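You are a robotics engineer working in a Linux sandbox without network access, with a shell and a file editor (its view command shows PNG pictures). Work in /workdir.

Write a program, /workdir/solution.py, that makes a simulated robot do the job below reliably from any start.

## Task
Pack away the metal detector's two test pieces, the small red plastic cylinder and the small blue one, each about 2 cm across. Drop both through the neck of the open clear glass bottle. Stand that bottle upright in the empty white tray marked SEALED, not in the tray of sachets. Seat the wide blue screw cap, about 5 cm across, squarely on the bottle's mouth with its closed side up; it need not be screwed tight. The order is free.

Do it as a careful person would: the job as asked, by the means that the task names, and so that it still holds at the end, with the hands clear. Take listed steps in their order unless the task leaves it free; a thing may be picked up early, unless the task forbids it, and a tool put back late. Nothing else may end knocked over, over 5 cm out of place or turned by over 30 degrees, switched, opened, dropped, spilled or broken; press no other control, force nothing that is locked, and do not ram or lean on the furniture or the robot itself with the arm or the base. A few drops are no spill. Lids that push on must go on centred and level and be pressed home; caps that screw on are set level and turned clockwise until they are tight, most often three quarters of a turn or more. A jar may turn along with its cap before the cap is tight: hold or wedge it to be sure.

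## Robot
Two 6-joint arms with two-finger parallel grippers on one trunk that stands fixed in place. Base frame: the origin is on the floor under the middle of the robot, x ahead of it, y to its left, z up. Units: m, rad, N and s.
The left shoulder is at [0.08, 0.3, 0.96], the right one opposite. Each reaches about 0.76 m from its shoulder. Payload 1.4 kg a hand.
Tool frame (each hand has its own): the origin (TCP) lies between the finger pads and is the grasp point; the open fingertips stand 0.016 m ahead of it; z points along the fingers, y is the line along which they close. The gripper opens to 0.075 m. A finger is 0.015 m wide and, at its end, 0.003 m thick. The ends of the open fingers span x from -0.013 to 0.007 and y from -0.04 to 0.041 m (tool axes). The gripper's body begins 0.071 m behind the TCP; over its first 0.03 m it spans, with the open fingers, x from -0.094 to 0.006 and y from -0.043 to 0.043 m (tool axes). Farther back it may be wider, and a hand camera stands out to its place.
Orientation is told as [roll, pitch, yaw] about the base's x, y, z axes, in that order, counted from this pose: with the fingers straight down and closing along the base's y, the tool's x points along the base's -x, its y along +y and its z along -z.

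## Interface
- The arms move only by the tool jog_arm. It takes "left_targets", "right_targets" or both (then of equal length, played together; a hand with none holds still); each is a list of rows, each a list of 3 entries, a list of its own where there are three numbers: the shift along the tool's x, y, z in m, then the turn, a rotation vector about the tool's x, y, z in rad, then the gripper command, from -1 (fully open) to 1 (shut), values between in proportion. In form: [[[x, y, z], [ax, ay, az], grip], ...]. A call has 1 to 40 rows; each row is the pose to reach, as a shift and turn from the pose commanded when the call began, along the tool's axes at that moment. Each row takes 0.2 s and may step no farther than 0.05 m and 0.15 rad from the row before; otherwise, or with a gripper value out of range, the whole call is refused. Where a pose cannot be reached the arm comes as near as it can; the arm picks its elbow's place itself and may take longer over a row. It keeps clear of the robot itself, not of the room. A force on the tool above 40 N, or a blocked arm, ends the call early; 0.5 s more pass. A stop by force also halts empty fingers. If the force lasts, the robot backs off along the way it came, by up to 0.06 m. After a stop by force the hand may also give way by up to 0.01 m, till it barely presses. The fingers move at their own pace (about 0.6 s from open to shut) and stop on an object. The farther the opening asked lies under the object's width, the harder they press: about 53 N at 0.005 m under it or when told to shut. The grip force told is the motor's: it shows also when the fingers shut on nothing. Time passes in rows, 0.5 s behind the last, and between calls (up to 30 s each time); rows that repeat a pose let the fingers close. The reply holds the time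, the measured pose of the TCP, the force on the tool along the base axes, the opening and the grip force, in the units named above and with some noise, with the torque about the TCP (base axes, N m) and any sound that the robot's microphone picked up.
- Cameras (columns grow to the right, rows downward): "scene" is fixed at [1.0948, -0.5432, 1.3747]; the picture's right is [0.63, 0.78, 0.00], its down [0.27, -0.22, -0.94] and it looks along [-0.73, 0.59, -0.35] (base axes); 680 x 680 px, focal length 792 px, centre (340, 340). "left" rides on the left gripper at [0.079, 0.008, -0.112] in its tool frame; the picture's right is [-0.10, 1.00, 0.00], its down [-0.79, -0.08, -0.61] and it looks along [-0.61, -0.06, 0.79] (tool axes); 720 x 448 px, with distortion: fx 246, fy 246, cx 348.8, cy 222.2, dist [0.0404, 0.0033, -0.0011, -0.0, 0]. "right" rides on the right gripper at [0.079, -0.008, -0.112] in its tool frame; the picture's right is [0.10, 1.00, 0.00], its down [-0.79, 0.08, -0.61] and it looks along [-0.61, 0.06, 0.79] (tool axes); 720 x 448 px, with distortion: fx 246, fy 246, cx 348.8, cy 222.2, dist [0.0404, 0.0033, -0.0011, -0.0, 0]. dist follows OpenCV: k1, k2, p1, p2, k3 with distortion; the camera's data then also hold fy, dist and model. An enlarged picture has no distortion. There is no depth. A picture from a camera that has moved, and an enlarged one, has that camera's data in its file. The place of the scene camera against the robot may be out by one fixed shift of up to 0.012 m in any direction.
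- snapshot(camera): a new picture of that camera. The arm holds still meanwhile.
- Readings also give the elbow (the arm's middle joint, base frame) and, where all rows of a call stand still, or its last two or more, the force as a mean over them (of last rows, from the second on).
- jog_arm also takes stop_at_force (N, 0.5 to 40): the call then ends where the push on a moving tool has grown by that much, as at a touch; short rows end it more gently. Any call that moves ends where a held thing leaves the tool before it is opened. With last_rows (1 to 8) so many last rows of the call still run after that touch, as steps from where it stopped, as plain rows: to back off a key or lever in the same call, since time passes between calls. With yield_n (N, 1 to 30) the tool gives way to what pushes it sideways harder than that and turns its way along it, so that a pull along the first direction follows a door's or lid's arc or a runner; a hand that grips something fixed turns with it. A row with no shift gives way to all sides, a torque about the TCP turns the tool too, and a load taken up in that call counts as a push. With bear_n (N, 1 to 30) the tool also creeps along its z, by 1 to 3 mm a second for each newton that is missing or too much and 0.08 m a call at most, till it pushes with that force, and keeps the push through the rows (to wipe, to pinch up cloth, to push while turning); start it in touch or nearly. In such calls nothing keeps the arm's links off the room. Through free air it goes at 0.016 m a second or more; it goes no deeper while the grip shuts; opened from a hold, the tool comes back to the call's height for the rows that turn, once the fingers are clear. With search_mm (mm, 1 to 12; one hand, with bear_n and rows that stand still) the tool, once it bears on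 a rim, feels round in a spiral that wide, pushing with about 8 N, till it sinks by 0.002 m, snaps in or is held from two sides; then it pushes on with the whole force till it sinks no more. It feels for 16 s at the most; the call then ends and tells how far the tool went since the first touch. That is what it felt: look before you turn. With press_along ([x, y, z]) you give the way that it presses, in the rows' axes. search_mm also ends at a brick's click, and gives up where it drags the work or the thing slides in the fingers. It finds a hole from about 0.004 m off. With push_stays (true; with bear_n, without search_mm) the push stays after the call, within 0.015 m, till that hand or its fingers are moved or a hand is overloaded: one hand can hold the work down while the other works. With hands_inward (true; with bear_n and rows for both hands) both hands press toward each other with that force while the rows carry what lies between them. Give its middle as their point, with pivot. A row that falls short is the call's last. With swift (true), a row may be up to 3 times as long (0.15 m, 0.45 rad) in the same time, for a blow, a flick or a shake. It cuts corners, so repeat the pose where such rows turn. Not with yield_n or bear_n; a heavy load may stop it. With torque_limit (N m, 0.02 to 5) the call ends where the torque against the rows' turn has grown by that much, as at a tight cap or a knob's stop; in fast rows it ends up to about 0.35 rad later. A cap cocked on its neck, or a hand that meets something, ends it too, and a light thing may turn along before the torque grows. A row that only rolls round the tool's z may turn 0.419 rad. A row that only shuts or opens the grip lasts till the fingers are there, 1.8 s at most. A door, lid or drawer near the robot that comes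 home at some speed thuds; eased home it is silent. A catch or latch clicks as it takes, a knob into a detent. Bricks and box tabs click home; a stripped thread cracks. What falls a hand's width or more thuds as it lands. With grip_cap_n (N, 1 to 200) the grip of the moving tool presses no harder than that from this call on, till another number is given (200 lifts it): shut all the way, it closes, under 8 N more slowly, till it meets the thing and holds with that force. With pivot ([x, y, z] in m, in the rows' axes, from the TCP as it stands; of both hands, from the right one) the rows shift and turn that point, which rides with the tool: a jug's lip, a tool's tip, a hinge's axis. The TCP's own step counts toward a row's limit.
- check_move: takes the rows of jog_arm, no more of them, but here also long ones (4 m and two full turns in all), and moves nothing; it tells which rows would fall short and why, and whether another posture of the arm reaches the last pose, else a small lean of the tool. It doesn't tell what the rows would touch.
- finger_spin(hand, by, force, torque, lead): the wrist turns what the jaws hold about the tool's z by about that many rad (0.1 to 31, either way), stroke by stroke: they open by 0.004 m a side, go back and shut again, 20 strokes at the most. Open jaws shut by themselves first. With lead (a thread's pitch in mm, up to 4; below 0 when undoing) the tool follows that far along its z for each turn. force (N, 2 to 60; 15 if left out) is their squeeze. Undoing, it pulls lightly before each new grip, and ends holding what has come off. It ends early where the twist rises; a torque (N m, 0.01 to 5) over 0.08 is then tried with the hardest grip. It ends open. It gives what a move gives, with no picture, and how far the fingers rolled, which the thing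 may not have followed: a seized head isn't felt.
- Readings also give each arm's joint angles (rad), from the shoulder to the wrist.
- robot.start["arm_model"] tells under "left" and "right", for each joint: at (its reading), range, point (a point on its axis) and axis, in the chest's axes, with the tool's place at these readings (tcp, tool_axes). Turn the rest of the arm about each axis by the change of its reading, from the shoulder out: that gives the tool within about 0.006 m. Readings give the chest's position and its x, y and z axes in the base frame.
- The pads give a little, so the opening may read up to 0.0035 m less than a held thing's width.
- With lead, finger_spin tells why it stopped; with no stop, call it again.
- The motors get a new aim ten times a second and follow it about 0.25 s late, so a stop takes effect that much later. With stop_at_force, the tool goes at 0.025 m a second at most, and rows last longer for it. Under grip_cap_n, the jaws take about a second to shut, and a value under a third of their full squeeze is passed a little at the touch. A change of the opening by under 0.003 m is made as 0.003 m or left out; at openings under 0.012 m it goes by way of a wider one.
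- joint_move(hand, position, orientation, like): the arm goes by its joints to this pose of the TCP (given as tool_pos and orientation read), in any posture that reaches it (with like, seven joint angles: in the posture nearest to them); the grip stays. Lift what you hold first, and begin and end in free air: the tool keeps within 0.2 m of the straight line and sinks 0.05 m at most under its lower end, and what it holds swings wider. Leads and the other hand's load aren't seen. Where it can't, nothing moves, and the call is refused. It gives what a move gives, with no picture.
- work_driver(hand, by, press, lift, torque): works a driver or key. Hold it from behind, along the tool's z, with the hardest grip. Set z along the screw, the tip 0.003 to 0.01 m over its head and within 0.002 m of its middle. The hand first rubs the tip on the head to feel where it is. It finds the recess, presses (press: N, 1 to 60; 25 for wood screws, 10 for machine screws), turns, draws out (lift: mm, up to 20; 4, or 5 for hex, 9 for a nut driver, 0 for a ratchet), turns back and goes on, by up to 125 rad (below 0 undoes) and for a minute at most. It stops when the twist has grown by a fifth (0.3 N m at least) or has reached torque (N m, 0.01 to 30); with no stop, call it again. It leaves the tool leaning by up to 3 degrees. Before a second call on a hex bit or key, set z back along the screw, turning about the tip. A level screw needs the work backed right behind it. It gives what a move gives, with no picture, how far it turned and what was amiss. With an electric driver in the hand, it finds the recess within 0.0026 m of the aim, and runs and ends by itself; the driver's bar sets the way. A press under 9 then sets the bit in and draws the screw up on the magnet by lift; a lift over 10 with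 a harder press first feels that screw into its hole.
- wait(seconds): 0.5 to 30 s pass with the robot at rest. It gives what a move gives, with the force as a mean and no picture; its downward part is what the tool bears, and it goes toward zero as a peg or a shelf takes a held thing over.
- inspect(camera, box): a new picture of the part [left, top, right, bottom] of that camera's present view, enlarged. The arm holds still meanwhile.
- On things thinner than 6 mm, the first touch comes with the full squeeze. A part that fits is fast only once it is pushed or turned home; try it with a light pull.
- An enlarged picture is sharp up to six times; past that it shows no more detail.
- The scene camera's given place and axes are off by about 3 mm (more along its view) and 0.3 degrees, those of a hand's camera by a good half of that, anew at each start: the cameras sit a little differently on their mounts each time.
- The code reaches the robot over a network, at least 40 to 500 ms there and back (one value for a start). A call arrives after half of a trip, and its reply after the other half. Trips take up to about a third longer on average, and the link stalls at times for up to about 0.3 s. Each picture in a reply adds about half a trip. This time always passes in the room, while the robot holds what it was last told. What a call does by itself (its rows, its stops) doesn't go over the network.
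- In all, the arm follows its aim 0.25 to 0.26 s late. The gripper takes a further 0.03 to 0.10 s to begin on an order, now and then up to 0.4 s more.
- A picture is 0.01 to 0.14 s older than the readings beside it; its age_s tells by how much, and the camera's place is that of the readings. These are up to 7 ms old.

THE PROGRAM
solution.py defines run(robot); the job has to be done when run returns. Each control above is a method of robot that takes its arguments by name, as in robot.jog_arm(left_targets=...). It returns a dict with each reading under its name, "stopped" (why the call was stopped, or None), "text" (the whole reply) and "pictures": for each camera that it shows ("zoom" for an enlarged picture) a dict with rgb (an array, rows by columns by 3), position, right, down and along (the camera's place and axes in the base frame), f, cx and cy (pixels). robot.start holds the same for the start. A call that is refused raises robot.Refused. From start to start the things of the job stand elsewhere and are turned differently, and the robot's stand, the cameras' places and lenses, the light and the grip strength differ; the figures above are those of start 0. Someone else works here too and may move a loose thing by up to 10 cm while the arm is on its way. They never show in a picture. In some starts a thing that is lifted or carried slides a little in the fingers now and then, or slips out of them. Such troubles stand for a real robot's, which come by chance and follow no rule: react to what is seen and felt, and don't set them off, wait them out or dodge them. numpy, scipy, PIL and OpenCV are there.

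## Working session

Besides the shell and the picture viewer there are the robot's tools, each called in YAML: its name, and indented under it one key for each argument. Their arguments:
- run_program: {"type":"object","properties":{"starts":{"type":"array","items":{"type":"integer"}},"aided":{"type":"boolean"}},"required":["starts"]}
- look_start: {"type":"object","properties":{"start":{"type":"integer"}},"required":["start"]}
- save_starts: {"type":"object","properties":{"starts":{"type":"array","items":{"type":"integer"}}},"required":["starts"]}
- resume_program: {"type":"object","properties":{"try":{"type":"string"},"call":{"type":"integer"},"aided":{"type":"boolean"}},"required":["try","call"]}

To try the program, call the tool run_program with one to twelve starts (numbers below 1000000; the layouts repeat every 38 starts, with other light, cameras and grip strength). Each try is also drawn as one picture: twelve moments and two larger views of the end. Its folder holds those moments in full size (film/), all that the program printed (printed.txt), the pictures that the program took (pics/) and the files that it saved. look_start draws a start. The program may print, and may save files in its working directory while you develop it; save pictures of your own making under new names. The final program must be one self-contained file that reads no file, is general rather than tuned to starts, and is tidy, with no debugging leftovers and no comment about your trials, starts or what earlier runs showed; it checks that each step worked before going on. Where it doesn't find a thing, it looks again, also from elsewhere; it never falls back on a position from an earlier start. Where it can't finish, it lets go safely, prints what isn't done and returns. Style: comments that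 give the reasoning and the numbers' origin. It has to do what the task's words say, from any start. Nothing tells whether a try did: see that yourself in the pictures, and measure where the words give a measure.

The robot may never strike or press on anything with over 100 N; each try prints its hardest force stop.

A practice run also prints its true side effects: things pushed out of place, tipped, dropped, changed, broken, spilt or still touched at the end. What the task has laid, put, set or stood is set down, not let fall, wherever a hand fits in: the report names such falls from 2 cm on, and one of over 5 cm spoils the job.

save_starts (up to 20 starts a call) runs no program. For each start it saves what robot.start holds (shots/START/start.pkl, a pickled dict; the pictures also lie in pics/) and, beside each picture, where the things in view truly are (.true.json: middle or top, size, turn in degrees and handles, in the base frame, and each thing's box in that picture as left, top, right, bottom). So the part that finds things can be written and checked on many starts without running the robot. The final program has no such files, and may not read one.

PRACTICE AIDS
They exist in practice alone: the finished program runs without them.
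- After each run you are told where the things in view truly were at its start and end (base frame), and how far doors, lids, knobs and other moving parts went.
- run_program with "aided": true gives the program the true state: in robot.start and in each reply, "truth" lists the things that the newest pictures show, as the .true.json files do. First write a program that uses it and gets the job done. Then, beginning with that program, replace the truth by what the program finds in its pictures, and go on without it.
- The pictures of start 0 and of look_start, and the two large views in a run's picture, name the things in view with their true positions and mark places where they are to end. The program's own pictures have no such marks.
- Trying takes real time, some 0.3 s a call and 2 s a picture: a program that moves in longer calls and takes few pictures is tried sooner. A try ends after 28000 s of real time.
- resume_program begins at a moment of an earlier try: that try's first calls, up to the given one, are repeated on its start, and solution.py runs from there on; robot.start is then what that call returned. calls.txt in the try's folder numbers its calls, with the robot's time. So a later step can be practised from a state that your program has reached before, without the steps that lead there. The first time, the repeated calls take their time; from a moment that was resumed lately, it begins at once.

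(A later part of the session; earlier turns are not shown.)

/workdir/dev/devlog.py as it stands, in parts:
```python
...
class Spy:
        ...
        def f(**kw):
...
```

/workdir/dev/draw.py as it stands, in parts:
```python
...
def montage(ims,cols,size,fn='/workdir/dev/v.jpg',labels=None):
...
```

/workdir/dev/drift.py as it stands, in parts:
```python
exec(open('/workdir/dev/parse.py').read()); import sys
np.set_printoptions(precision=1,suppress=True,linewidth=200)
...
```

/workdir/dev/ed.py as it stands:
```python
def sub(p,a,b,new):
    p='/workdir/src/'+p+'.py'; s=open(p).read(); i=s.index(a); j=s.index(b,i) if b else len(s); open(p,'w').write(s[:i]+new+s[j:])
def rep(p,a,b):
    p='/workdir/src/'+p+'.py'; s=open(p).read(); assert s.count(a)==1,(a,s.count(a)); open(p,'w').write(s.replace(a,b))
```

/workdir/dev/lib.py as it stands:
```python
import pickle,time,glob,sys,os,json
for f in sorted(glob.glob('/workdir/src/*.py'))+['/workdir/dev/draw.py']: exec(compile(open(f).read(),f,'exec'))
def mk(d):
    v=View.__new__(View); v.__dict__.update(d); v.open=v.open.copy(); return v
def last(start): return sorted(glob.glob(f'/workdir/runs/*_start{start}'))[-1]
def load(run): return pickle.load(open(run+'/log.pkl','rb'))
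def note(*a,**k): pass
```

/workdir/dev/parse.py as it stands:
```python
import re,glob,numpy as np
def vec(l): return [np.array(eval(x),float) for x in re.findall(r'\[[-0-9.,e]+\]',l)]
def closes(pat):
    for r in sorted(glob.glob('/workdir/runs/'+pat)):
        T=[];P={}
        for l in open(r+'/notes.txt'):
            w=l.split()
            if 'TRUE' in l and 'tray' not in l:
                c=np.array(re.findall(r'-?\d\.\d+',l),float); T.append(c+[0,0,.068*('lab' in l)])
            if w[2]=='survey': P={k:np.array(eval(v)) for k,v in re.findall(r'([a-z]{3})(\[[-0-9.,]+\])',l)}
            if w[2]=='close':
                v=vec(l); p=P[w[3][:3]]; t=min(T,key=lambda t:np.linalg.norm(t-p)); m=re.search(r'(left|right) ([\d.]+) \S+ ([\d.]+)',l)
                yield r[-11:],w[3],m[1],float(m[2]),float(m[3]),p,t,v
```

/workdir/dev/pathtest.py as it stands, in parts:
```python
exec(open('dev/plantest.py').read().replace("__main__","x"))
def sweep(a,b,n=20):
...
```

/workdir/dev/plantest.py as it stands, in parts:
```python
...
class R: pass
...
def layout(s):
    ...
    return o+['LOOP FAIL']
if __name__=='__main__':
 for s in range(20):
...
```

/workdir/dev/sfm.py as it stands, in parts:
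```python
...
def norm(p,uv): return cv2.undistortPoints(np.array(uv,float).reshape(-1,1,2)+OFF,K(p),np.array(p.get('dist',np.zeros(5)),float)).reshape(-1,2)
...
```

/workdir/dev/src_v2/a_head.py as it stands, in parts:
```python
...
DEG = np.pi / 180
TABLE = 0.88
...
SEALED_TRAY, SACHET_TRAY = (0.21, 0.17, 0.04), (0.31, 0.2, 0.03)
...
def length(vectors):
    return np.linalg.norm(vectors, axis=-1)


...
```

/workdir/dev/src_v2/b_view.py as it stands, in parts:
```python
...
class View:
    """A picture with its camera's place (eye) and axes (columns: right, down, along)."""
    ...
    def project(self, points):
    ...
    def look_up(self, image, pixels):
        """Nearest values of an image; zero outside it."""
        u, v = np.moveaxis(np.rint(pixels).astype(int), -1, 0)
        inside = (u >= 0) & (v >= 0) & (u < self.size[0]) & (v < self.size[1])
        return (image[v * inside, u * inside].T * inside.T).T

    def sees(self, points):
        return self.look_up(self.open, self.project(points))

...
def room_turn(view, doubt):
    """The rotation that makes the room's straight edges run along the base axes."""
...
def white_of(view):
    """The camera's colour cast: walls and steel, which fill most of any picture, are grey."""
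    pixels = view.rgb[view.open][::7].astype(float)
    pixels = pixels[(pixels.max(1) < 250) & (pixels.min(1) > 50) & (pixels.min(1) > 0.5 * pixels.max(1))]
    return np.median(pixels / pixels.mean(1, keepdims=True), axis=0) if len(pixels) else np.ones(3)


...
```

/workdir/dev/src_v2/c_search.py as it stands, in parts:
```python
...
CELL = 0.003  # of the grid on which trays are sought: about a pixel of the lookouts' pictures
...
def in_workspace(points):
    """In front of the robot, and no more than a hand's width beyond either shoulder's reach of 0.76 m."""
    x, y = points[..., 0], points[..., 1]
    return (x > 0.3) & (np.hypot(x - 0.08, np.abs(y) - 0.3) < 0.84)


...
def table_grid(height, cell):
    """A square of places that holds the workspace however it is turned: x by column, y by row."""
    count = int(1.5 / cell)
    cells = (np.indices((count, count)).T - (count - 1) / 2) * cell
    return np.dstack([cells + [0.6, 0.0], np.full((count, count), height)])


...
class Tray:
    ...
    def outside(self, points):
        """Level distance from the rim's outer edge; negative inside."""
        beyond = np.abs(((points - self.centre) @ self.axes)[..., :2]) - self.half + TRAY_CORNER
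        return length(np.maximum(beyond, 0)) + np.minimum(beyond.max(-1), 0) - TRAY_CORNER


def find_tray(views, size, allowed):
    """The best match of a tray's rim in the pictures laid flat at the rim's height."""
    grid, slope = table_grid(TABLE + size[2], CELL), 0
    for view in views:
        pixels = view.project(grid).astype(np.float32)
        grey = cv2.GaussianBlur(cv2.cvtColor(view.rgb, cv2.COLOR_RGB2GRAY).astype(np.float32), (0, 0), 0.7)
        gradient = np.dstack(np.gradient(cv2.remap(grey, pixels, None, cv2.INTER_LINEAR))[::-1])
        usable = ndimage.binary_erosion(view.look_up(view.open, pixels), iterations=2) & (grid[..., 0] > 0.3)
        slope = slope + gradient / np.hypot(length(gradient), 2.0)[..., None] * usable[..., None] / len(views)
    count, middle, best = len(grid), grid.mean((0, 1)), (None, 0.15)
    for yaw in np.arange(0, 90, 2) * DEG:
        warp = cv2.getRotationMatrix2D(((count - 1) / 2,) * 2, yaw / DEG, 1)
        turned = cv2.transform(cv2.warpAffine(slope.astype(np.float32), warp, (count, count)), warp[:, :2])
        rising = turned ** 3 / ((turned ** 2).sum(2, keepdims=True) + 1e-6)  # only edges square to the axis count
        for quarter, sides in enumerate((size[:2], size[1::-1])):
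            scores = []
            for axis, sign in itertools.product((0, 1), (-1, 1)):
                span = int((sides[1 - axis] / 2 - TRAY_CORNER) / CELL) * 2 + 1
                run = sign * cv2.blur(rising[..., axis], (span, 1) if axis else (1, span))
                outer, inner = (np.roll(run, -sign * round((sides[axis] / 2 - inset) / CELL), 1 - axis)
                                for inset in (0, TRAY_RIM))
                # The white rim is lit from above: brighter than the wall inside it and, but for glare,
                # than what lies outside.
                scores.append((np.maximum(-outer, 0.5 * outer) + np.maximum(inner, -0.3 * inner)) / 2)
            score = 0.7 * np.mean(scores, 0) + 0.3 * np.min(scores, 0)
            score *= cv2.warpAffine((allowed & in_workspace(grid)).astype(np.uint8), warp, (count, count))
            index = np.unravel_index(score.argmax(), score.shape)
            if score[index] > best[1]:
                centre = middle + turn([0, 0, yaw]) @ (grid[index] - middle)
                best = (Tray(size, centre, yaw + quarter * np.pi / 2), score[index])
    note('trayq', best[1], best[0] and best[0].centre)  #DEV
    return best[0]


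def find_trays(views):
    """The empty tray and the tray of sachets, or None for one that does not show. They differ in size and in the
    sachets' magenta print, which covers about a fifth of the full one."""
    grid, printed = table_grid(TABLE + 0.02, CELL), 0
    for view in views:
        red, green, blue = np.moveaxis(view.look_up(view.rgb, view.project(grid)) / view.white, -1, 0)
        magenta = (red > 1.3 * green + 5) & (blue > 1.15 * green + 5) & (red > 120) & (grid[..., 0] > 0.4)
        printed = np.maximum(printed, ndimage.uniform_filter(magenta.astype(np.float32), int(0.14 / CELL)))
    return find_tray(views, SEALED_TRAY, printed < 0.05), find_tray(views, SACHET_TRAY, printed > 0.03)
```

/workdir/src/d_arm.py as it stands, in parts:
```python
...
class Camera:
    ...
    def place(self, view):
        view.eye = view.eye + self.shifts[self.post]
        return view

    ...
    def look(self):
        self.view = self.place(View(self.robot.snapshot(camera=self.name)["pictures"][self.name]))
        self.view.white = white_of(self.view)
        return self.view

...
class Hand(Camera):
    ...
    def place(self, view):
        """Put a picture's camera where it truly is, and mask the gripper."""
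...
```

run_program:
  starts: [38,39,41,42,44,45,46,47,48,49,51,53]
  aided: true

```text
start 38: the program ran to its end; ended at 289 s after 211 calls; force stops 0; side effects: none; picture: runs/030_start38/film.png
truly, at the start (base frame, m): test piece middle [0.497, 0.08, 0.891], turned 21.0 degrees; lab bottle middle [0.671, 0.116, 0.948], turned -23.0 degrees; test piece middle [0.584, 0.028, 0.891], turned 2.0 degrees; tray middle [0.498, -0.136, 0.9], turned -160.0 degrees; cap middle [0.48, 0.224, 0.893], turned 90.0 degrees; powder sachet middle [0.479, 0.346, 0.888], turned 89.0 degrees; powder sachet middle [0.477, 0.417, 0.896], turned 87.0 degrees; powder sachet middle [0.477, 0.484, 0.888], turned 93.0 degrees; powder sachet middle [0.477, 0.484, 0.896], turned 90.0 degrees; desiccant canister middle [0.529, -0.431, 0.894], turned 80.0 degrees; tray middle [0.52, 0.45, 0.895], turned -90.0 degrees; desiccant canister middle [0.528, -0.472, 0.894], turned -72.0 degrees; powder sachet middle [0.565, 0.415, 0.896], turned 90.0 degrees; desiccant dish middle [0.55, -0.45, 0.891], turned 90.0 degrees; desiccant canister middle [0.571, -0.431, 0.894], turned 66.0 degrees; powder sachet middle [0.476, 0.553, 0.888], turned 91.0 degrees
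truly, at the end (base frame, m): lab bottle middle [0.497, -0.136, 0.952], turned -51.0 degrees; tray middle [0.498, -0.136, 0.9], turned -160.0 degrees; cap middle [0.497, -0.136, 1.017], turned 59.0 degrees
truly, parts that move: metal detector reject flap turns from 0 (shut) to 50 (open) degrees: -0 at the start, -0 to -0 on the way, -0 at the end; metal detector main switch turns from 0 (shut) to 90 (open) degrees: 0 at the start, 0 to 0 on the way, 0 at the end; tag printer print key slides from 0 (shut) to 3 (open) mm: -0 at the start, -0 to -0 on the way, -0 at the end
Done.

start 39: the program ran to its end; ended at 312 s after 191 calls; force stops 0; side effects: none; picture: runs/030_start39/film.png
truly, at the start (base frame, m): test piece middle [0.531, 0.086, 0.891], turned 6.0 degrees; lab bottle middle [0.698, 0.078, 0.948], turned -61.0 degrees; test piece middle [0.458, 0.091, 0.891], turned 84.0 degrees; tray middle [0.515, -0.107, 0.9], turned -59.0 degrees; cap middle [0.523, 0.25, 0.893], turned 90.0 degrees; desiccant canister middle [0.529, -0.331, 0.894], turned 80.0 degrees; powder sachet middle [0.479, 0.446, 0.888], turned 89.0 degrees; desiccant canister middle [0.528, -0.372, 0.894], turned -72.0 degrees; desiccant dish middle [0.55, -0.35, 0.891], turned 90.0 degrees; desiccant canister middle [0.571, -0.331, 0.894], turned 66.0 degrees; desiccant canister middle [0.571, -0.371, 0.894], turned -154.0 degrees; powder sachet middle [0.477, 0.517, 0.888], turned 88.0 degrees; powder sachet middle [0.477, 0.517, 0.896], turned 87.0 degrees; powder sachet middle [0.564, 0.446, 0.888], turned 92.0 degrees; powder sachet middle [0.564, 0.446, 0.896], turned 92.0 degrees; pill bottle middle [0.53, -0.53, 0.929], turned 46.0 degrees
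truly, at the end (base frame, m): lab bottle middle [0.512, -0.109, 0.952], turned -83.0 degrees; tray middle [0.515, -0.107, 0.9], turned -59.0 degrees; cap middle [0.512, -0.109, 1.017], turned 55.0 degrees
truly, parts that move: metal detector reject flap turns from 0 (shut) to 50 (open) degrees: -0 at the start, -0 to -0 on the way, -0 at the end; metal detector main switch turns from 0 (shut) to 90 (open) degrees: 0 at the start, 0 to 0 on the way, 0 at the end; metal detector reset button slides from 0 (shut) to 3 (open) mm: -0 at the start, -0 to -0 on the way, -0 at the end; tag printer print key slides from 0 (shut) to 3 (open) mm: -0 at the start, -0 to -0 on the way, -0 at the end
Done.

start 41: the program ran to its end; ended at 289 s after 191 calls; force stops 0; side effects: none; picture: runs/030_start41/film.png
truly, at the start (base frame, m): test piece middle [0.614, -0.015, 0.891], turned 150.0 degrees; lab bottle middle [0.715, 0.084, 0.948], turned 108.0 degrees; test piece middle [0.478, 0.129, 0.891], turned -157.0 degrees; tray middle [0.545, -0.142, 0.9], turned 171.0 degrees; cap middle [0.53, 0.169, 0.893], turned 90.0 degrees; powder sachet middle [0.529, 0.296, 0.888], turned 89.0 degrees; powder sachet middle [0.527, 0.367, 0.888], turned 88.0 degrees; powder sachet middle [0.527, 0.367, 0.896], turned 87.0 degrees; powder sachet middle [0.527, 0.434, 0.888], turned 93.0 degrees; powder sachet middle [0.527, 0.434, 0.896], turned 90.0 degrees; tray middle [0.57, 0.4, 0.895], turned -90.0 degrees; powder sachet middle [0.614, 0.296, 0.896], turned 92.0 degrees; powder sachet middle [0.615, 0.365, 0.888], turned 89.0 degrees; powder sachet middle [0.615, 0.365, 0.896], turned 90.0 degrees; powder sachet middle [0.526, 0.503, 0.888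], turned 91.0 degrees; powder sachet middle [0.614, 0.434, 0.888], turned 89.0 degrees
truly, at the end (base frame, m): lab bottle middle [0.55, -0.14, 0.952], turned 84.0 degrees; tray middle [0.545, -0.142, 0.9], turned 171.0 degrees; cap middle [0.55, -0.14, 1.017], turned 64.0 degrees
truly, parts that move: metal detector reject flap turns from 0 (shut) to 50 (open) degrees: -0 at the start, -0 to -0 on the way, -0 at the end; tag printer print key slides from 0 (shut) to 3 (open) mm: -0 at the start, -0 to -0 on the way, -0 at the end; metal detector main switch turns from 0 (shut) to 90 (open) degrees: 0 at the start, 0 to 0 on the way, 0 at the end
Done.

start 42: the program ran to its end; ended at 390 s after 232 calls; force stops 0; side effects: none; picture: runs/030_start42/film.png
truly, at the start (base frame, m): test piece middle [0.546, 0.02, 0.891], turned 44.0 degrees; lab bottle middle [0.685, 0.146, 0.948], turned 113.0 degrees; test piece middle [0.664, 0.014, 0.891], turned 115.0 degrees; tray middle [0.599, -0.236, 0.9], turned -33.0 degrees; cap middle [0.58, 0.212, 0.893], turned 90.0 degrees; powder sachet middle [0.579, 0.346, 0.888], turned 89.0 degrees; powder sachet middle [0.577, 0.417, 0.888], turned 88.0 degrees; powder sachet middle [0.577, 0.417, 0.896], turned 87.0 degrees; powder sachet middle [0.577, 0.484, 0.888], turned 93.0 degrees; powder sachet middle [0.577, 0.484, 0.896], turned 90.0 degrees; desiccant canister middle [0.629, -0.431, 0.894], turned 80.0 degrees; tray middle [0.62, 0.45, 0.895], turned -90.0 degrees; powder sachet middle [0.664, 0.346, 0.896], turned 92.0 degrees; desiccant canister middle [0.628, -0.472, 0.894], turned -72.0 degrees; powder sachet middle [0.665, 0.415, 0.896], turned 90.0 degrees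; desiccant dish middle [0.65, -0.45, 0.891], turned 90.0 degrees
truly, at the end (base frame, m): lab bottle middle [0.566, -0.205, 0.952], turned 83.0 degrees; tray middle [0.599, -0.236, 0.9], turned -33.0 degrees; cap middle [0.566, -0.205, 1.017], turned 48.0 degrees
truly, parts that move: metal detector reject flap turns from 0 (shut) to 50 (open) degrees: -0 at the start, -0 to -0 on the way, -0 at the end; metal detector main switch turns from 0 (shut) to 90 (open) degrees: 0 at the start, 0 to 0 on the way, 0 at the end
Done.

start 44: the program ran to its end; ended at 272 s after 195 calls; force stops 0; side effects: none; picture: runs/030_start44/film.png
truly, at the start (base frame, m): test piece middle [0.428, -0.022, 0.891], turned 163.0 degrees; lab bottle middle [0.696, 0.082, 0.948], turned -132.0 degrees; test piece middle [0.552, -0.003, 0.891], turned 155.0 degrees; tray middle [0.481, -0.251, 0.9], turned -86.0 degrees; cap middle [0.513, 0.15, 0.893], turned 90.0 degrees; powder sachet middle [0.479, 0.346, 0.888], turned 89.0 degrees; powder sachet middle [0.477, 0.417, 0.888], turned 88.0 degrees; powder sachet middle [0.477, 0.417, 0.896], turned 87.0 degrees; powder sachet middle [0.477, 0.484, 0.888], turned 93.0 degrees; powder sachet middle [0.477, 0.484, 0.896], turned 90.0 degrees; desiccant canister middle [0.529, -0.431, 0.894], turned 80.0 degrees; powder sachet middle [0.564, 0.346, 0.896], turned 92.0 degrees; tray middle [0.52, 0.45, 0.895], turned -90.0 degrees; desiccant canister middle [0.528, -0.472, 0.894], turned -72.0 degrees; powder sachet middle [0.565, 0.415, 0.888], turned 89.0 degrees; powder sachet middle [0.565, 0.415, 0.896], turned 90.0 degrees
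truly, at the end (base frame, m): lab bottle middle [0.48, -0.227, 0.952], turned -164.0 degrees; tray middle [0.481, -0.251, 0.9], turned -86.0 degrees; cap middle [0.48, -0.227, 1.017], turned 55.0 degrees
truly, parts that move: metal detector reject flap turns from 0 (shut) to 50 (open) degrees: -0 at the start, -0 to -0 on the way, -0 at the end; metal detector main switch turns from 0 (shut) to 90 (open) degrees: 0 at the start, 0 to 0 on the way, 0 at the end; metal detector reset button slides from 0 (shut) to 3 (open) mm: -0 at the start, -0 to -0 on the way, -0 at the end
Done.

start 45: the program ran to its end; ended at 260 s after 194 calls; force stops 0; side effects: none; picture: runs/030_start45/film.png
truly, at the start (base frame, m): test piece middle [0.617, -0.049, 0.891], turned 119.0 degrees; lab bottle middle [0.66, 0.065, 0.948], turned 18.0 degrees; test piece middle [0.483, 0.083, 0.891], turned -61.0 degrees; tray middle [0.478, -0.184, 0.9], turned -99.0 degrees; cap middle [0.526, 0.15, 0.893], turned 90.0 degrees; powder sachet middle [0.477, 0.417, 0.888], turned 88.0 degrees; powder sachet middle [0.477, 0.417, 0.896], turned 87.0 degrees; powder sachet middle [0.477, 0.484, 0.888], turned 93.0 degrees; powder sachet middle [0.477, 0.484, 0.896], turned 90.0 degrees; desiccant canister middle [0.529, -0.431, 0.894], turned 80.0 degrees; tray middle [0.52, 0.45, 0.895], turned -90.0 degrees; powder sachet middle [0.564, 0.346, 0.896], turned 92.0 degrees; desiccant canister middle [0.528, -0.472, 0.894], turned -72.0 degrees; powder sachet middle [0.565, 0.415, 0.888], turned 89.0 degrees; powder sachet middle [0.565, 0.415, 0.896], turned 90.0 degrees; desiccant dish middle [0.55, -0.45, 0.891], turned 90.0 degrees
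truly, at the end (base frame, m): lab bottle middle [0.476, -0.187, 0.952], turned -9.0 degrees; tray middle [0.478, -0.184, 0.9], turned -99.0 degrees; cap middle [0.476, -0.187, 1.017], turned 61.0 degrees
truly, parts that move: metal detector reject flap turns from 0 (shut) to 50 (open) degrees: -0 at the start, -0 to -0 on the way, -0 at the end; metal detector main switch turns from 0 (shut) to 90 (open) degrees: 0 at the start, 0 to 0 on the way, 0 at the end; metal detector reset button slides from 0 (shut) to 3 (open) mm: -0 at the start, -0 to -0 on the way, -0 at the end; tag printer print key slides from 0 (shut) to 3 (open) mm: -0 at the start, -0 to -0 on the way, -0 at the end
Done.

start 46: the program ran to its end; ended at 263 s after 201 calls; force stops 0; side effects: none; picture: runs/030_start46/film.png
truly, at the start (base frame, m): test piece middle [0.637, -0.138, 0.891], turned -130.0 degrees; lab bottle middle [0.576, -0.062, 0.948], turned 73.0 degrees; test piece middle [0.602, 0.052, 0.891], turned -80.0 degrees; tray middle [0.577, -0.287, 0.9], turned 106.0 degrees; cap middle [0.546, 0.1, 0.893], turned 90.0 degrees; powder sachet middle [0.579, 0.296, 0.888], turned 89.0 degrees; powder sachet middle [0.577, 0.434, 0.896], turned 90.0 degrees; tray middle [0.62, 0.4, 0.895], turned -90.0 degrees; powder sachet middle [0.576, 0.503, 0.888], turned 91.0 degrees; powder sachet middle [0.665, 0.365, 0.896], turned 90.0 degrees; desiccant canister middle [0.629, -0.481, 0.894], turned 80.0 degrees; powder sachet middle [0.664, 0.434, 0.888], turned 89.0 degrees; powder sachet middle [0.664, 0.434, 0.896], turned 89.0 degrees; desiccant canister middle [0.628, -0.522, 0.894], turned -72.0 degrees; desiccant dish middle [0.65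, -0.5, 0.891], turned 90.0 degrees; desiccant canister middle [0.671, -0.481, 0.894], turned 66.0 degrees
truly, at the end (base frame, m): lab bottle middle [0.572, -0.287, 0.952], turned 49.0 degrees; tray middle [0.577, -0.287, 0.9], turned 106.0 degrees; cap middle [0.572, -0.287, 1.017], turned 51.0 degrees
truly, parts that move: metal detector main switch turns from 0 (shut) to 90 (open) degrees: 0 at the start, 0 to 0 on the way, 0 at the end
Done.

start 47: the program ran to its end; ended at 240 s after 189 calls; force stops 0; side effects: none; picture: runs/030_start47/film.png
truly, at the start (base frame, m): test piece middle [0.531, 0.222, 0.891], turned 94.0 degrees; lab bottle middle [0.766, 0.188, 0.948], turned 8.0 degrees; test piece middle [0.631, 0.241, 0.891], turned 81.0 degrees; tray middle [0.559, -0.027, 0.9], turned 92.0 degrees; cap middle [0.58, 0.291, 0.893], turned 90.0 degrees; powder sachet middle [0.579, 0.396, 0.888], turned 89.0 degrees; desiccant canister middle [0.629, -0.381, 0.894], turned 80.0 degrees; powder sachet middle [0.577, 0.467, 0.888], turned 88.0 degrees; powder sachet middle [0.577, 0.467, 0.896], turned 87.0 degrees; desiccant canister middle [0.628, -0.422, 0.894], turned -72.0 degrees; desiccant dish middle [0.65, -0.4, 0.891], turned 90.0 degrees; powder sachet middle [0.664, 0.396, 0.896], turned 92.0 degrees; desiccant canister middle [0.671, -0.381, 0.894], turned 66.0 degrees; powder sachet middle [0.577, 0.534, 0.888], turned 93.0 degrees; powder sachet middle [0.577, 0.534, 0.896], turned 90.0 degrees; desiccant canister middle [0.671, -0.421, 0.894], turned -154.0 degrees
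truly, at the end (base frame, m): lab bottle middle [0.558, -0.046, 0.952], turned -18.0 degrees; tray middle [0.559, -0.027, 0.9], turned 92.0 degrees; cap middle [0.558, -0.046, 1.017], turned 57.0 degrees
truly, parts that move: metal detector reject flap turns from 0 (shut) to 50 (open) degrees: -0 at the start, -0 to -0 on the way, -0 at the end; tag printer print key slides from 0 (shut) to 3 (open) mm: -0 at the start, -0 to -0 on the way, -0 at the end; metal detector main switch turns from 0 (shut) to 90 (open) degrees: 0 at the start, 0 to 0 on the way, 0 at the end; metal detector reset button slides from 0 (shut) to 3 (open) mm: -0 at the start, -0 to -0 on the way, -0 at the end
Done.

start 48: the program ran to its end; ended at 294 s after 207 calls; force stops 0; side effects: none; picture: runs/030_start48/film.png
truly, at the start (base frame, m): test piece middle [0.56, 0.066, 0.891], turned -64.0 degrees; lab bottle middle [0.736, 0.026, 0.948], turned -58.0 degrees; test piece middle [0.619, 0.05, 0.891], turned -92.0 degrees; tray middle [0.576, -0.194, 0.9], turned -1.0 degrees; cap middle [0.58, 0.151, 0.893], turned 90.0 degrees; powder sachet middle [0.577, 0.434, 0.896], turned 90.0 degrees; tray middle [0.62, 0.4, 0.895], turned -90.0 degrees; powder sachet middle [0.576, 0.503, 0.888], turned 91.0 degrees; desiccant canister middle [0.629, -0.481, 0.894], turned 80.0 degrees; powder sachet middle [0.664, 0.434, 0.888], turned 89.0 degrees; powder sachet middle [0.664, 0.434, 0.896], turned 89.0 degrees; desiccant canister middle [0.628, -0.522, 0.894], turned -72.0 degrees; desiccant dish middle [0.65, -0.5, 0.891], turned 90.0 degrees; desiccant canister middle [0.671, -0.481, 0.894], turned 66.0 degrees; powder sachet middle [0.661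, 0.504, 0.888], turned 88.0 degrees; powder sachet middle [0.661, 0.504, 0.896], turned 88.0 degrees
truly, at the end (base frame, m): lab bottle middle [0.555, -0.191, 0.952], turned -80.0 degrees; tray middle [0.576, -0.194, 0.9], turned -1.0 degrees; cap middle [0.555, -0.191, 1.017], turned 61.0 degrees
truly, parts that move: metal detector reject flap turns from 0 (shut) to 50 (open) degrees: -0 at the start, -0 to -0 on the way, -0 at the end; metal detector main switch turns from 0 (shut) to 90 (open) degrees: 0 at the start, 0 to 0 on the way, 0 at the end
Done.

start 49: the program ran to its end; ended at 375 s after 276 calls; force stops 0; side effects: none; picture: runs/030_start49/film.png
truly, at the start (base frame, m): test piece middle [0.548, 0.196, 0.891], turned -64.0 degrees; lab bottle middle [0.689, 0.224, 0.948], turned 96.0 degrees; test piece middle [0.553, 0.105, 0.891], turned 6.0 degrees; tray middle [0.624, -0.107, 0.9], turned 54.0 degrees; cap middle [0.58, 0.265, 0.893], turned 90.0 degrees; powder sachet middle [0.579, 0.396, 0.888], turned 89.0 degrees; powder sachet middle [0.577, 0.467, 0.888], turned 88.0 degrees; powder sachet middle [0.577, 0.467, 0.896], turned 87.0 degrees; desiccant dish middle [0.65, -0.4, 0.891], turned 90.0 degrees; powder sachet middle [0.664, 0.396, 0.896], turned 92.0 degrees; powder sachet middle [0.577, 0.534, 0.888], turned 93.0 degrees; powder sachet middle [0.577, 0.534, 0.896], turned 90.0 degrees; tray middle [0.62, 0.5, 0.895], turned -90.0 degrees; powder sachet middle [0.665, 0.465, 0.888], turned 89.0 degrees; powder sachet middle [0.665, 0.465, 0.896], turned 90.0 degrees; powder sachet middle [0.576, 0.603, 0.888], turned 91.0 degrees
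truly, at the end (base frame, m): lab bottle middle [0.593, -0.119, 0.952], turned 68.0 degrees; tray middle [0.624, -0.107, 0.9], turned 54.0 degrees; cap middle [0.593, -0.119, 1.017], turned 55.0 degrees
truly, parts that move: metal detector reject flap turns from 0 (shut) to 50 (open) degrees: -0 at the start, -0 to -0 on the way, -0 at the end
Done.

start 51: the program ran to its end; ended at 387 s after 301 calls; force stops 0; side effects: none; picture: runs/030_start51/film.png
truly, at the start (base frame, m): test piece middle [0.658, 0.072, 0.891], turned -85.0 degrees; lab bottle middle [0.72, 0.099, 0.948], turned 180.0 degrees; test piece middle [0.591, 0.134, 0.891], turned 117.0 degrees; tray middle [0.653, -0.178, 0.9], turned 73.0 degrees; cap middle [0.63, 0.206, 0.893], turned 90.0 degrees; powder sachet middle [0.627, 0.417, 0.888], turned 88.0 degrees; powder sachet middle [0.627, 0.417, 0.896], turned 87.0 degrees; powder sachet middle [0.627, 0.484, 0.888], turned 93.0 degrees; powder sachet middle [0.627, 0.484, 0.896], turned 90.0 degrees; tray middle [0.67, 0.45, 0.895], turned -90.0 degrees; desiccant canister middle [0.679, -0.431, 0.894], turned 80.0 degrees; powder sachet middle [0.714, 0.346, 0.896], turned 92.0 degrees; desiccant canister middle [0.678, -0.472, 0.894], turned -72.0 degrees; powder sachet middle [0.715, 0.415, 0.888], turned 89.0 degrees; powder sachet middle [0.715, 0.415, 0.896], turned 90.0 degrees; desiccant dish middle [0.7, -0.45, 0.891], turned 90.0 degrees
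truly, at the end (base frame, m): lab bottle middle [0.628, -0.191, 0.952], turned 149.0 degrees; tray middle [0.653, -0.178, 0.9], turned 73.0 degrees; cap middle [0.628, -0.191, 1.017], turned 53.0 degrees
truly, parts that move: metal detector reject flap turns from 0 (shut) to 50 (open) degrees: -0 at the start, -0 to -0 on the way, -0 at the end
Done.

start 53: the program ran to its end; ended at 241 s after 198 calls; force stops 0; side effects: none; picture: runs/030_start53/film.png
truly, at the start (base frame, m): test piece middle [0.638, -0.097, 0.891], turned 14.0 degrees; lab bottle middle [0.717, -0.071, 0.948], turned -74.0 degrees; test piece middle [0.603, 0.04, 0.891], turned -1.0 degrees; tray middle [0.639, -0.288, 0.9], turned -44.0 degrees; cap middle [0.589, 0.1, 0.893], turned 90.0 degrees; powder sachet middle [0.627, 0.434, 0.896], turned 90.0 degrees; tray middle [0.67, 0.4, 0.895], turned -90.0 degrees; powder sachet middle [0.626, 0.503, 0.888], turned 91.0 degrees; desiccant canister middle [0.679, -0.481, 0.894], turned 80.0 degrees; powder sachet middle [0.714, 0.434, 0.896], turned 89.0 degrees; desiccant canister middle [0.678, -0.522, 0.894], turned -72.0 degrees; desiccant dish middle [0.7, -0.5, 0.891], turned 90.0 degrees; desiccant canister middle [0.721, -0.481, 0.894], turned 66.0 degrees; powder sachet middle [0.711, 0.504, 0.888], turned 88.0 degrees; powder sachet middle [0.711, 0.504, 0.896], turned 88.0 degrees; desiccant canister middle [0.721, -0.521, 0.894], turned -154.0 degrees
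truly, at the end (base frame, m): lab bottle middle [0.617, -0.276, 0.952], turned -91.0 degrees; tray middle [0.639, -0.288, 0.9], turned -44.0 degrees; cap middle [0.617, -0.276, 1.017], turned 55.0 degrees
truly, parts that move: metal detector reject flap turns from 0 (shut) to 50 (open) degrees: -0 at the start, -0 to -0 on the way, -0 at the end; metal detector main switch turns from 0 (shut) to 90 (open) degrees: 0 at the start, 0 to 0 on the way, 0 at the end; metal detector reset button slides from 0 (shut) to 3 (open) mm: -0 at the start, -0 to -0 on the way, -0 at the end
Done.
```

```bash
cd /workdir && rm -rf dev/src_v2 && cp -r src dev/src_v2 && cat > dev/margins.py <<'EOF'
exec(open('/workdir/dev/parse.py').read()); import sys,re
for r in sorted(sum((glob.glob('/workdir/runs/'+p) for p in sys.argv[1:]),[])):
    M={k:[] for k in 'bq cbq cq cerr hq rq ins tq surv low capl wit grip'.split()}; ins=[]; k=0
    for l in open(r+'/notes.txt'):
        w=l.split(); t=w[2]
        if t=='bottle': M['bq'].append(float(w[-1][:-1]))
        if t=='close': M['cbq' if w[3]=='bottle' else 'cq'].append(float(w[w.index('twist')-1])); M['cerr'].append(np.linalg.norm(vec(l)[0]))
        if t=='both': M['hq'].append(float(w[-4])); M['rq'].append(float(w[-3]))
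        if t=='inside': ins.append(float(w[-1]))
        if t=='survey':
            M['surv'].append(w[3])
            if ins: M['ins'].append(sorted(ins)[::-1][:2]); ins=[]
        if t=='trayq': M['tq'].append(float(w[3]))
        if t=='lower' and np.min(vec(l)[0])<-18: M['low'].append(round(float(w[-1])))
        if t=='peck' and w[3]=='cap': M['wit'].append(round(float(w[-2]),1))
        if t=='grip': M['grip'].append(np.linalg.norm(vec(l)[0]))
    m=lambda k:min(M[k],default=9)
    print(r.split('start')[-1],'bq%.2f cb%.2f c%.2f err%.0f h%.2f r%.2f tray%.2f/%.2f g%.0f'%(m('bq'),m('cbq'),m('cq'),max(M['cerr']),m('hq'),m('rq'),min(M['tq'][::2]),min(M['tq'][1::2]),max(M['grip'])),''.join(M['surv']),'in',*['/'.join('%.1f'%x for x in i) for i in M['ins']],'low',M['low'],'w',M['wit'])
EOF
python3 dev/margins.py '030*' '026*' '025*'
```

```text
Traceback (most recent call last):
  File "/workdir/dev/margins.py", line 15, in <module>
    if t=='peck' and w[3]=='cap': M['wit'].append(round(float(w[-2]),1))
                                                        ~~~~~^^^^^^^
ValueError: could not convert string to float: '[-0.224,-0.044,0.096]'
```

View /workdir/runs/030_start51/film.png

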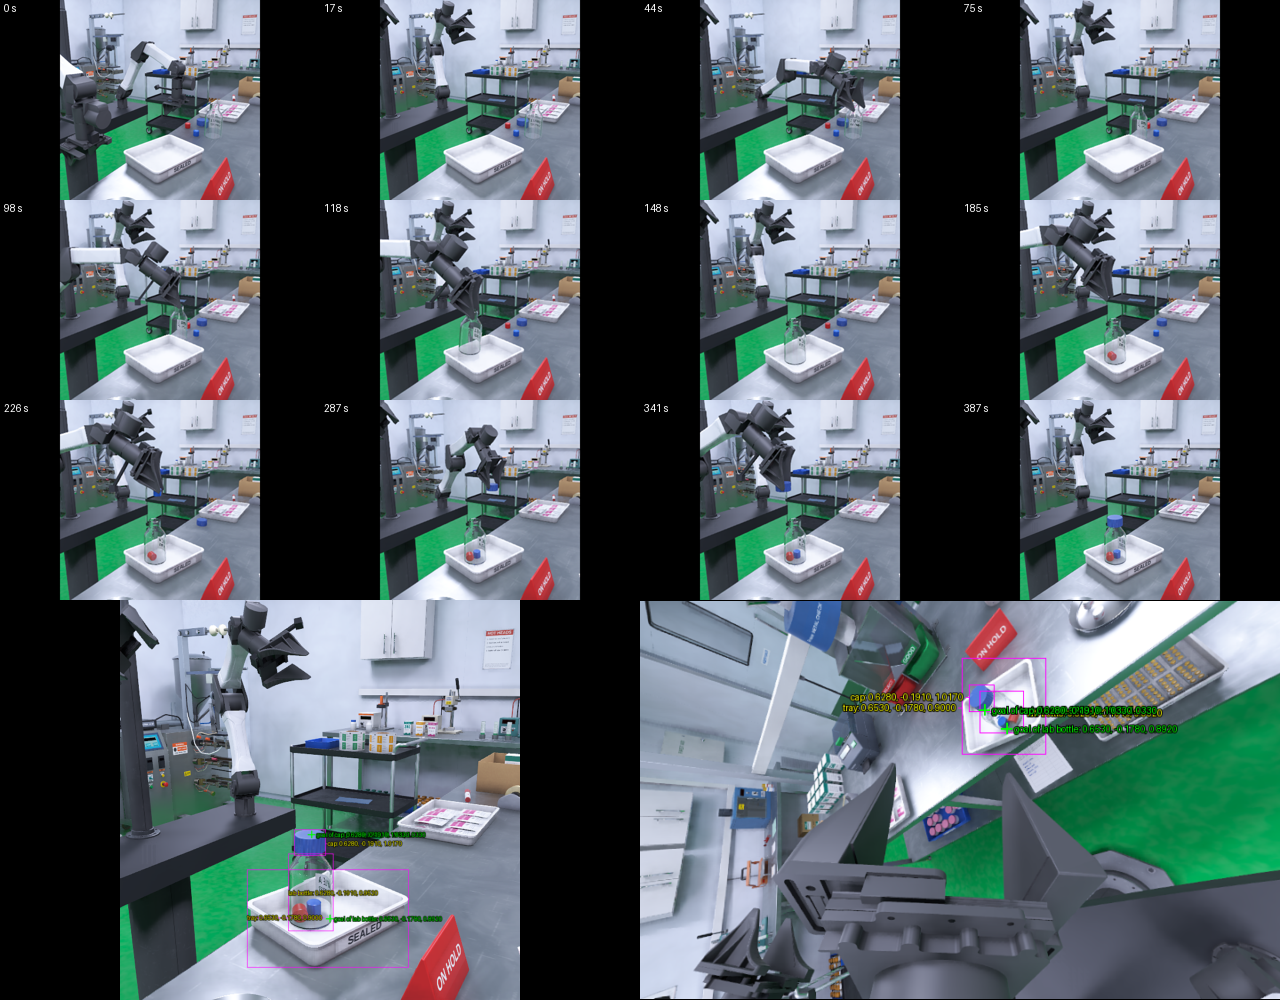

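```bash
cd /workdir && python3 dev/margins.py '030*'
```

```text
38 bq0.54 cb0.62 c0.88 err7 h0.85 r0.60 tray0.42/0.15 g2 00000 in 1.2/1.2 1.2/1.0 low [10] w [-0.4, -0.1, 0.2]
39 bq0.55 cb0.58 c0.86 err6 h0.84 r0.55 tray0.40/0.15 g4 00000 in 1.2/1.0 1.0/0.6 low [11] w [-1.2]
41 bq0.52 cb0.62 c0.87 err9 h0.65 r0.58 tray0.48/0.39 g3 00000 in 1.4/1.2 1.1/1.0 low [10] w [0.7]
42 bq0.57 cb0.64 c0.90 err12 h0.76 r0.56 tray0.59/0.36 g2 000000 in 1.3/1.2 1.4/1.3 low [9] w [0.2]
44 bq0.56 cb0.59 c0.89 err8 h0.83 r0.54 tray0.44/0.36 g5 00000 in 1.4/1.3 1.3/0.8 low [14] w [0.3]
45 bq0.53 cb0.58 c0.90 err5 h0.76 r0.54 tray0.55/0.31 g6 00000 in 1.3/1.0 1.3/1.2 low [11] w [-0.5]
46 bq0.57 cb0.55 c0.89 err4 h0.77 r0.51 tray0.43/0.29 g3 00000 in 1.4/1.2 1.5/1.0 low [8] w [-0.0]
47 bq0.65 cb0.59 c0.84 err5 h0.80 r0.55 tray0.53/0.15 g1 00000 in 1.2/1.0 1.3/0.9 low [11] w [0.8]
48 bq0.60 cb0.54 c0.85 err11 h0.75 r0.55 tray0.61/0.15 g3 00000 in 1.1/0.8 1.3/0.9 low [13] w [-1.9]
49 bq0.65 cb0.67 c0.85 err10 h0.77 r0.56 tray0.52/0.39 g5 0000000 in 1.5/1.2 1.2/1.1 low [16] w [-0.3]
51 bq0.62 cb0.51 c0.90 err12 h0.81 r0.54 tray0.50/0.40 g2 0000000 in 1.4/1.3 1.2/1.1 low [5, 6] w [-0.4, -0.2]
53 bq0.63 cb0.62 c0.91 err7 h0.72 r0.56 tray0.49/0.22 g4 00000 in 1.1/0.7 1.3/1.2 low [6] w [-0.4]
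```

```bash
cd /workdir && for s in 38 39 47 48 53; do echo $s $(grep trayq runs/030_start$s/notes.txt | awk 'NR%2==0{print $4,$5}'); done; ls runs/030_start47/pics | head -8; cat dev/draw.py | head -40
```

```text
38 0.221 [0.524,0.448,0.91] 0.150 None 0.221 [0.524,0.448,0.91] 0.219 [0.524,0.448,0.91] 0.221 [0.524,0.452,0.91] 0.228 [0.524,0.37,0.91]
39 0.158 [0.524,0.554,0.91] 0.150 None 0.156 [0.524,0.554,0.91] 0.152 [0.52,0.556,0.91] 0.150 None 0.150 None
47 0.175 [0.619,0.503,0.91] 0.150 None 0.174 [0.619,0.5,0.91] 0.174 [0.619,0.503,0.91] 0.178 [0.64,0.394,0.91] 0.172 [0.64,0.394,0.91]
48 0.277 [0.622,0.4,0.91] 0.150 None 0.285 [0.622,0.4,0.91] 0.284 [0.622,0.4,0.91] 0.282 [0.622,0.4,0.91] 0.254 [0.626,0.4,0.91]
53 0.232 [0.696,0.292,0.91] 0.223 [0.676,0.398,0.91] 0.234 [0.696,0.292,0.91] 0.233 [0.696,0.292,0.91] 0.228 [0.696,0.295,0.91] 0.229 [0.676,0.326,0.91]
000_left.json
000_left.png
000_right.json
000_right.png
000_scene.json
000_scene.png
010_left.json
010_left.png
def draw(view,pts,im=None,col=(0,255,255)):
    im=view.rgb[:,:,::-1].copy() if im is None else im
    for p in view.project(pts): cv2.circle(im,(int(p[0]*16),int(p[1]*16)),16,col,-1,cv2.LINE_AA,4)
    return im
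def montage(ims,cols,size,fn='/workdir/dev/v.jpg',labels=None):
    out=[]
    for k,i in enumerate(ims):
        s=min(size[0]/i.shape[1],size[1]/i.shape[0]); j=cv2.resize(i,None,fx=s,fy=s,interpolation=cv2.INTER_AREA)[:size[1],:size[0]]
        c=np.zeros((size[1],size[0],3),np.uint8); c[:j.shape[0],:j.shape[1]]=j
        if labels: cv2.putText(c,labels[k],(4,16),0,0.5,(0,0,0),3); cv2.putText(c,labels[k],(4,16),0,0.5,(0,255,255),1)
        out.append(c)
    while len(out)%cols: out.append(out[0]*0)
    cv2.imwrite(fn,np.vstack([np.hstack(out[i:i+cols]) for i in range(0,len(out),cols)]))
np.set_printoptions(suppress=True,linewidth=170,precision=4)
```

```bash
cd /workdir && ls runs/030_start47/pics | grep png | head -8 | tr '\n' ' '; python3 - <<'EOF'
exec(open('/workdir/dev/lib.py').read())
ims=[]
for s in (47,53,39):
    d=f'runs/030_start{s}/pics/'
    for c in ('left','right'):
        ims.append(cv2.imread(sorted(glob.glob(d+f'*_{c}.png'))[1]))
montage(ims,2,(640,398))
EOF
```

```text
000_left.png 000_right.png 000_scene.png 010_left.png 011_right.png 012_scene.png 013_zoom.png 014_zoom.png 
```

View /workdir/dev/v.jpg

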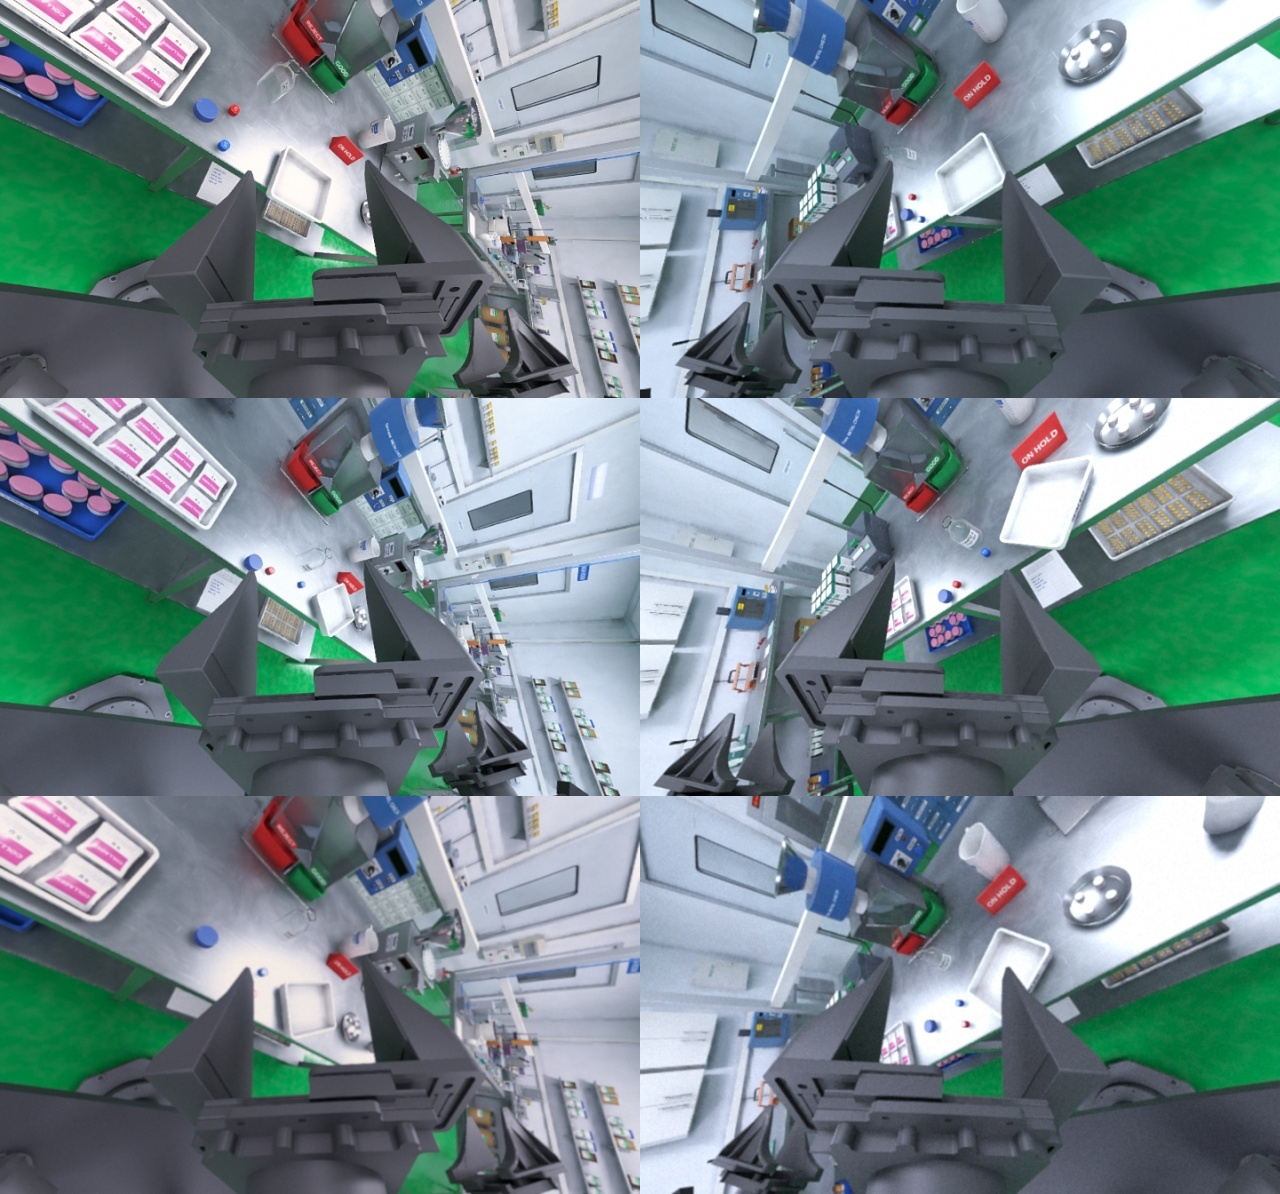

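```bash
cd /workdir && cat runs/030_start47/pics/010_left.json | tr -d ' \n' | cut -c1-400; echo; cat > dev/traytest.py <<'EOF'
exec(open('dev/plantest.py').read().replace("__main__","x"))
Q=[]
def note(tag,*a,**k):
    if tag=='trayq': Q.append(a[0])
def pic(fn):
    d=json.load(open(fn[:-4]+'.json')); d['rgb']=cv2.imread(fn)[:,:,::-1]; return d
masks={h.name:h.place(View(r.start['pictures'][h.name])).open for h in hands}
def views_of(run,which):
    sc=[f for f in sorted(glob.glob(run+'/pics/*_scene.png'))[1:] if os.path.exists(f[:-13]+'%03d_left.png'%(int(f[-13:-10])-2))][which]; n=int(sc[-13:-10]); out=[]
    for k,c in enumerate(('left','right','scene')):
        v=View(pic(sc[:-13]+'%03d_%s.png'%(n-2+k,c)))
        if c!='scene':
            v.open=masks[c].copy(); R=room_turn(v,5*DEG); v.axes=R@v.axes; tcp=np.array([.32,.25*(1-2*k),1.32]); v.eye=tcp+R@(v.eye-tcp)
        v.white=white_of(v); out.append(v)
    return out
if __name__=='__main__':
  for run in sorted(sum((glob.glob('runs/'+p) for p in sys.argv[1:]),[])):
    s=int(run.split('start')[1]); L=layout(s%38); o=[]
    for w in (0,-1):
        try: vs=views_of(run,w)
        except IndexError: continue
        Q.clear(); T=find_trays(vs)
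        o+=['%s q%.2f'%('None' if t is None else '%3.0f'%(length((t.centre-u.centre)[:2])*1e3) if u else t.centre[:2].round(2),q) for t,u,q in zip(T,L.trays+[None],Q)]
    print(s,' | '.join(o))
EOF
python3 - <<'EOF'
exec(open('dev/ed.py').read())
rep('c_search','''def find_tray(views, size, allowed):
    """The best match of a tray's rim in the pictures laid flat at the rim's height."""''','''def find_tray(views, size, foreign):
    """The best match of a tray's rim in the pictures laid flat at the rim's height; or None. Any share of the
    tray that lies on foreign cells of the grid counts against it. A clear rim scores 0.4 to 0.7."""''')
rep('c_search','''            score *= cv2.warpAffine((allowed & in_workspace(grid)).astype(np.uint8), warp, (count, count))
''','''            score -= cv2.blur(turned_foreign, [int(side / CELL) for side in sides])
            score *= cv2.warpAffine(in_workspace(grid).astype(np.uint8), warp, (count, count))
''')
rep('c_search','''        rising = turned''','''        turned_foreign = cv2.warpAffine(foreign.astype(np.float32), warp, (count, count))
        rising = turned''')
rep('c_search','(None, 0.15)','(None, 0.12)')
sub('c_search','def find_trays','','''def find_trays(views):
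    """The empty tray and the tray of sachets. They differ in size and in the sachets' magenta print, which covers
    about a fifth of the full one, in patches 90 mm apart. That one may reach out of the pictures."""
    grid, printed, seen = table_grid(TABLE + 0.02, CELL), False, False
    for view in views:
        red, green, blue = np.moveaxis(view.look_up(view.rgb, view.project(grid)) / view.white, -1, 0)
        magenta = (red > 1.3 * green + 5) & (blue > 1.15 * green + 5) & (red > 120) & (grid[..., 0] > 0.4)
        printed |= ndimage.uniform_filter(magenta.astype(np.float32), int(0.12 / CELL)) > 0.02
        seen |= view.sees(grid)
    bare = ndimage.binary_erosion(seen, iterations=int(0.045 / CELL)) & ~printed
    return find_tray(views, SEALED_TRAY, printed), find_tray(views, SACHET_TRAY, bare)
''')
EOF
time python3 dev/traytest.py '030*' '025*' '024_start1[47]' '024_start43' '021_start16'
```

```text
{"position":[0.2561,0.3225,1.4162],"right":[0.258,-0.6761,0.6902],"down":[-0.8639,-0.4813,-0.1486],"along":[0.4326,-0.5579,-0.7082],"f":246.0,"cx":348.8,"cy":222.2,"fy":246.0,"dist":[0.0404,0.0033,-0.0011,-0.0,0],"model":"radial","age_s":0.024}

16  11 q0.30 |   3 q0.28 |  11 q0.29 |   4 q0.31
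14   3 q0.43 |   7 q0.17 |   3 q0.39 |   6 q0.17
17   4 q0.34 |   5 q0.28 |   4 q0.35 |   7 q0.30
43   4 q0.43 |   8 q0.14 |   4 q0.44 |   8 q0.26
12  10 q0.24 |  72 q0.18 |   9 q0.26 |  71 q0.18
18   6 q0.34 |   2 q0.21 |   6 q0.36 |   4 q0.21
40  24 q0.31 |  25 q0.34 |  16 q0.29 |  25 q0.34
57   4 q0.40 |   6 q0.22 |   4 q0.41 |   3 q0.23
38   6 q0.33 |   4 q0.13 |   6 q0.33 |   4 q0.13
39   8 q0.24 |   7 q0.14 |  13 q0.21 |   7 q0.14
41   5 q0.31 |   9 q0.41 |  20 q0.31 |   9 q0.41
42   3 q0.35 |  11 q0.24 |   3 q0.34 |  11 q0.26
44   3 q0.36 |   6 q0.37 |   4 q0.30 |   6 q0.38
45  13 q0.30 |   8 q0.27 |  12 q0.27 |   8 q0.26
46   5 q0.42 |   6 q0.21 |   5 q0.39 |   7 q0.21
47  12 q0.26 | None q0.12 |   6 q0.23 | None q0.12
48   5 q0.49 |   4 q0.19 |   5 q0.50 |   4 q0.19
49   4 q0.38 |  10 q0.15 |   3 q0.34 |  10 q0.15
51  18 q0.25 |   8 q0.14 |   4 q0.30 |  11 q0.16
53   5 q0.40 |   3 q0.15 |   5 q0.34 |   3 q0.15
real	2m39.558s
user	2m45.158s
sys	0m5.505s
```

```bash
cd /workdir && python3 - <<'EOF'
exec(open('dev/traytest.py').read().replace("'__main__'","'x'"))
ims=[]
for run in ('030_start47','025_start12','030_start38','030_start51'):
    views=views_of('runs/'+run,0); L=layout(int(run.split('start')[1])%38)
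    grid=table_grid(TABLE+.02,CELL)
    for view in views:
        rgb=view.look_up(view.rgb, view.project(grid)); red, green, blue = np.moveaxis(rgb / view.white, -1, 0)
        magenta = (red > 1.3 * green + 5) & (blue > 1.15 * green + 5) & (red > 120) & (grid[..., 0] > 0.4)
        pr=ndimage.uniform_filter(magenta.astype(np.float32), int(0.12 / CELL)) > 0.02
        im=rgb[:,:,::-1].copy(); im[pr^ndimage.binary_erosion(pr)]=(0,255,255); im[magenta]=(255,0,255); im[np.abs(L.trays[1].outside(grid))<.002]=(255,0,0)
        ims.append(np.ascontiguousarray(im[270:,170:340].transpose(1,0,2)[::-1,::-1]))
montage(ims,3,(345,255))
EOF
```

```text
(no output)
```

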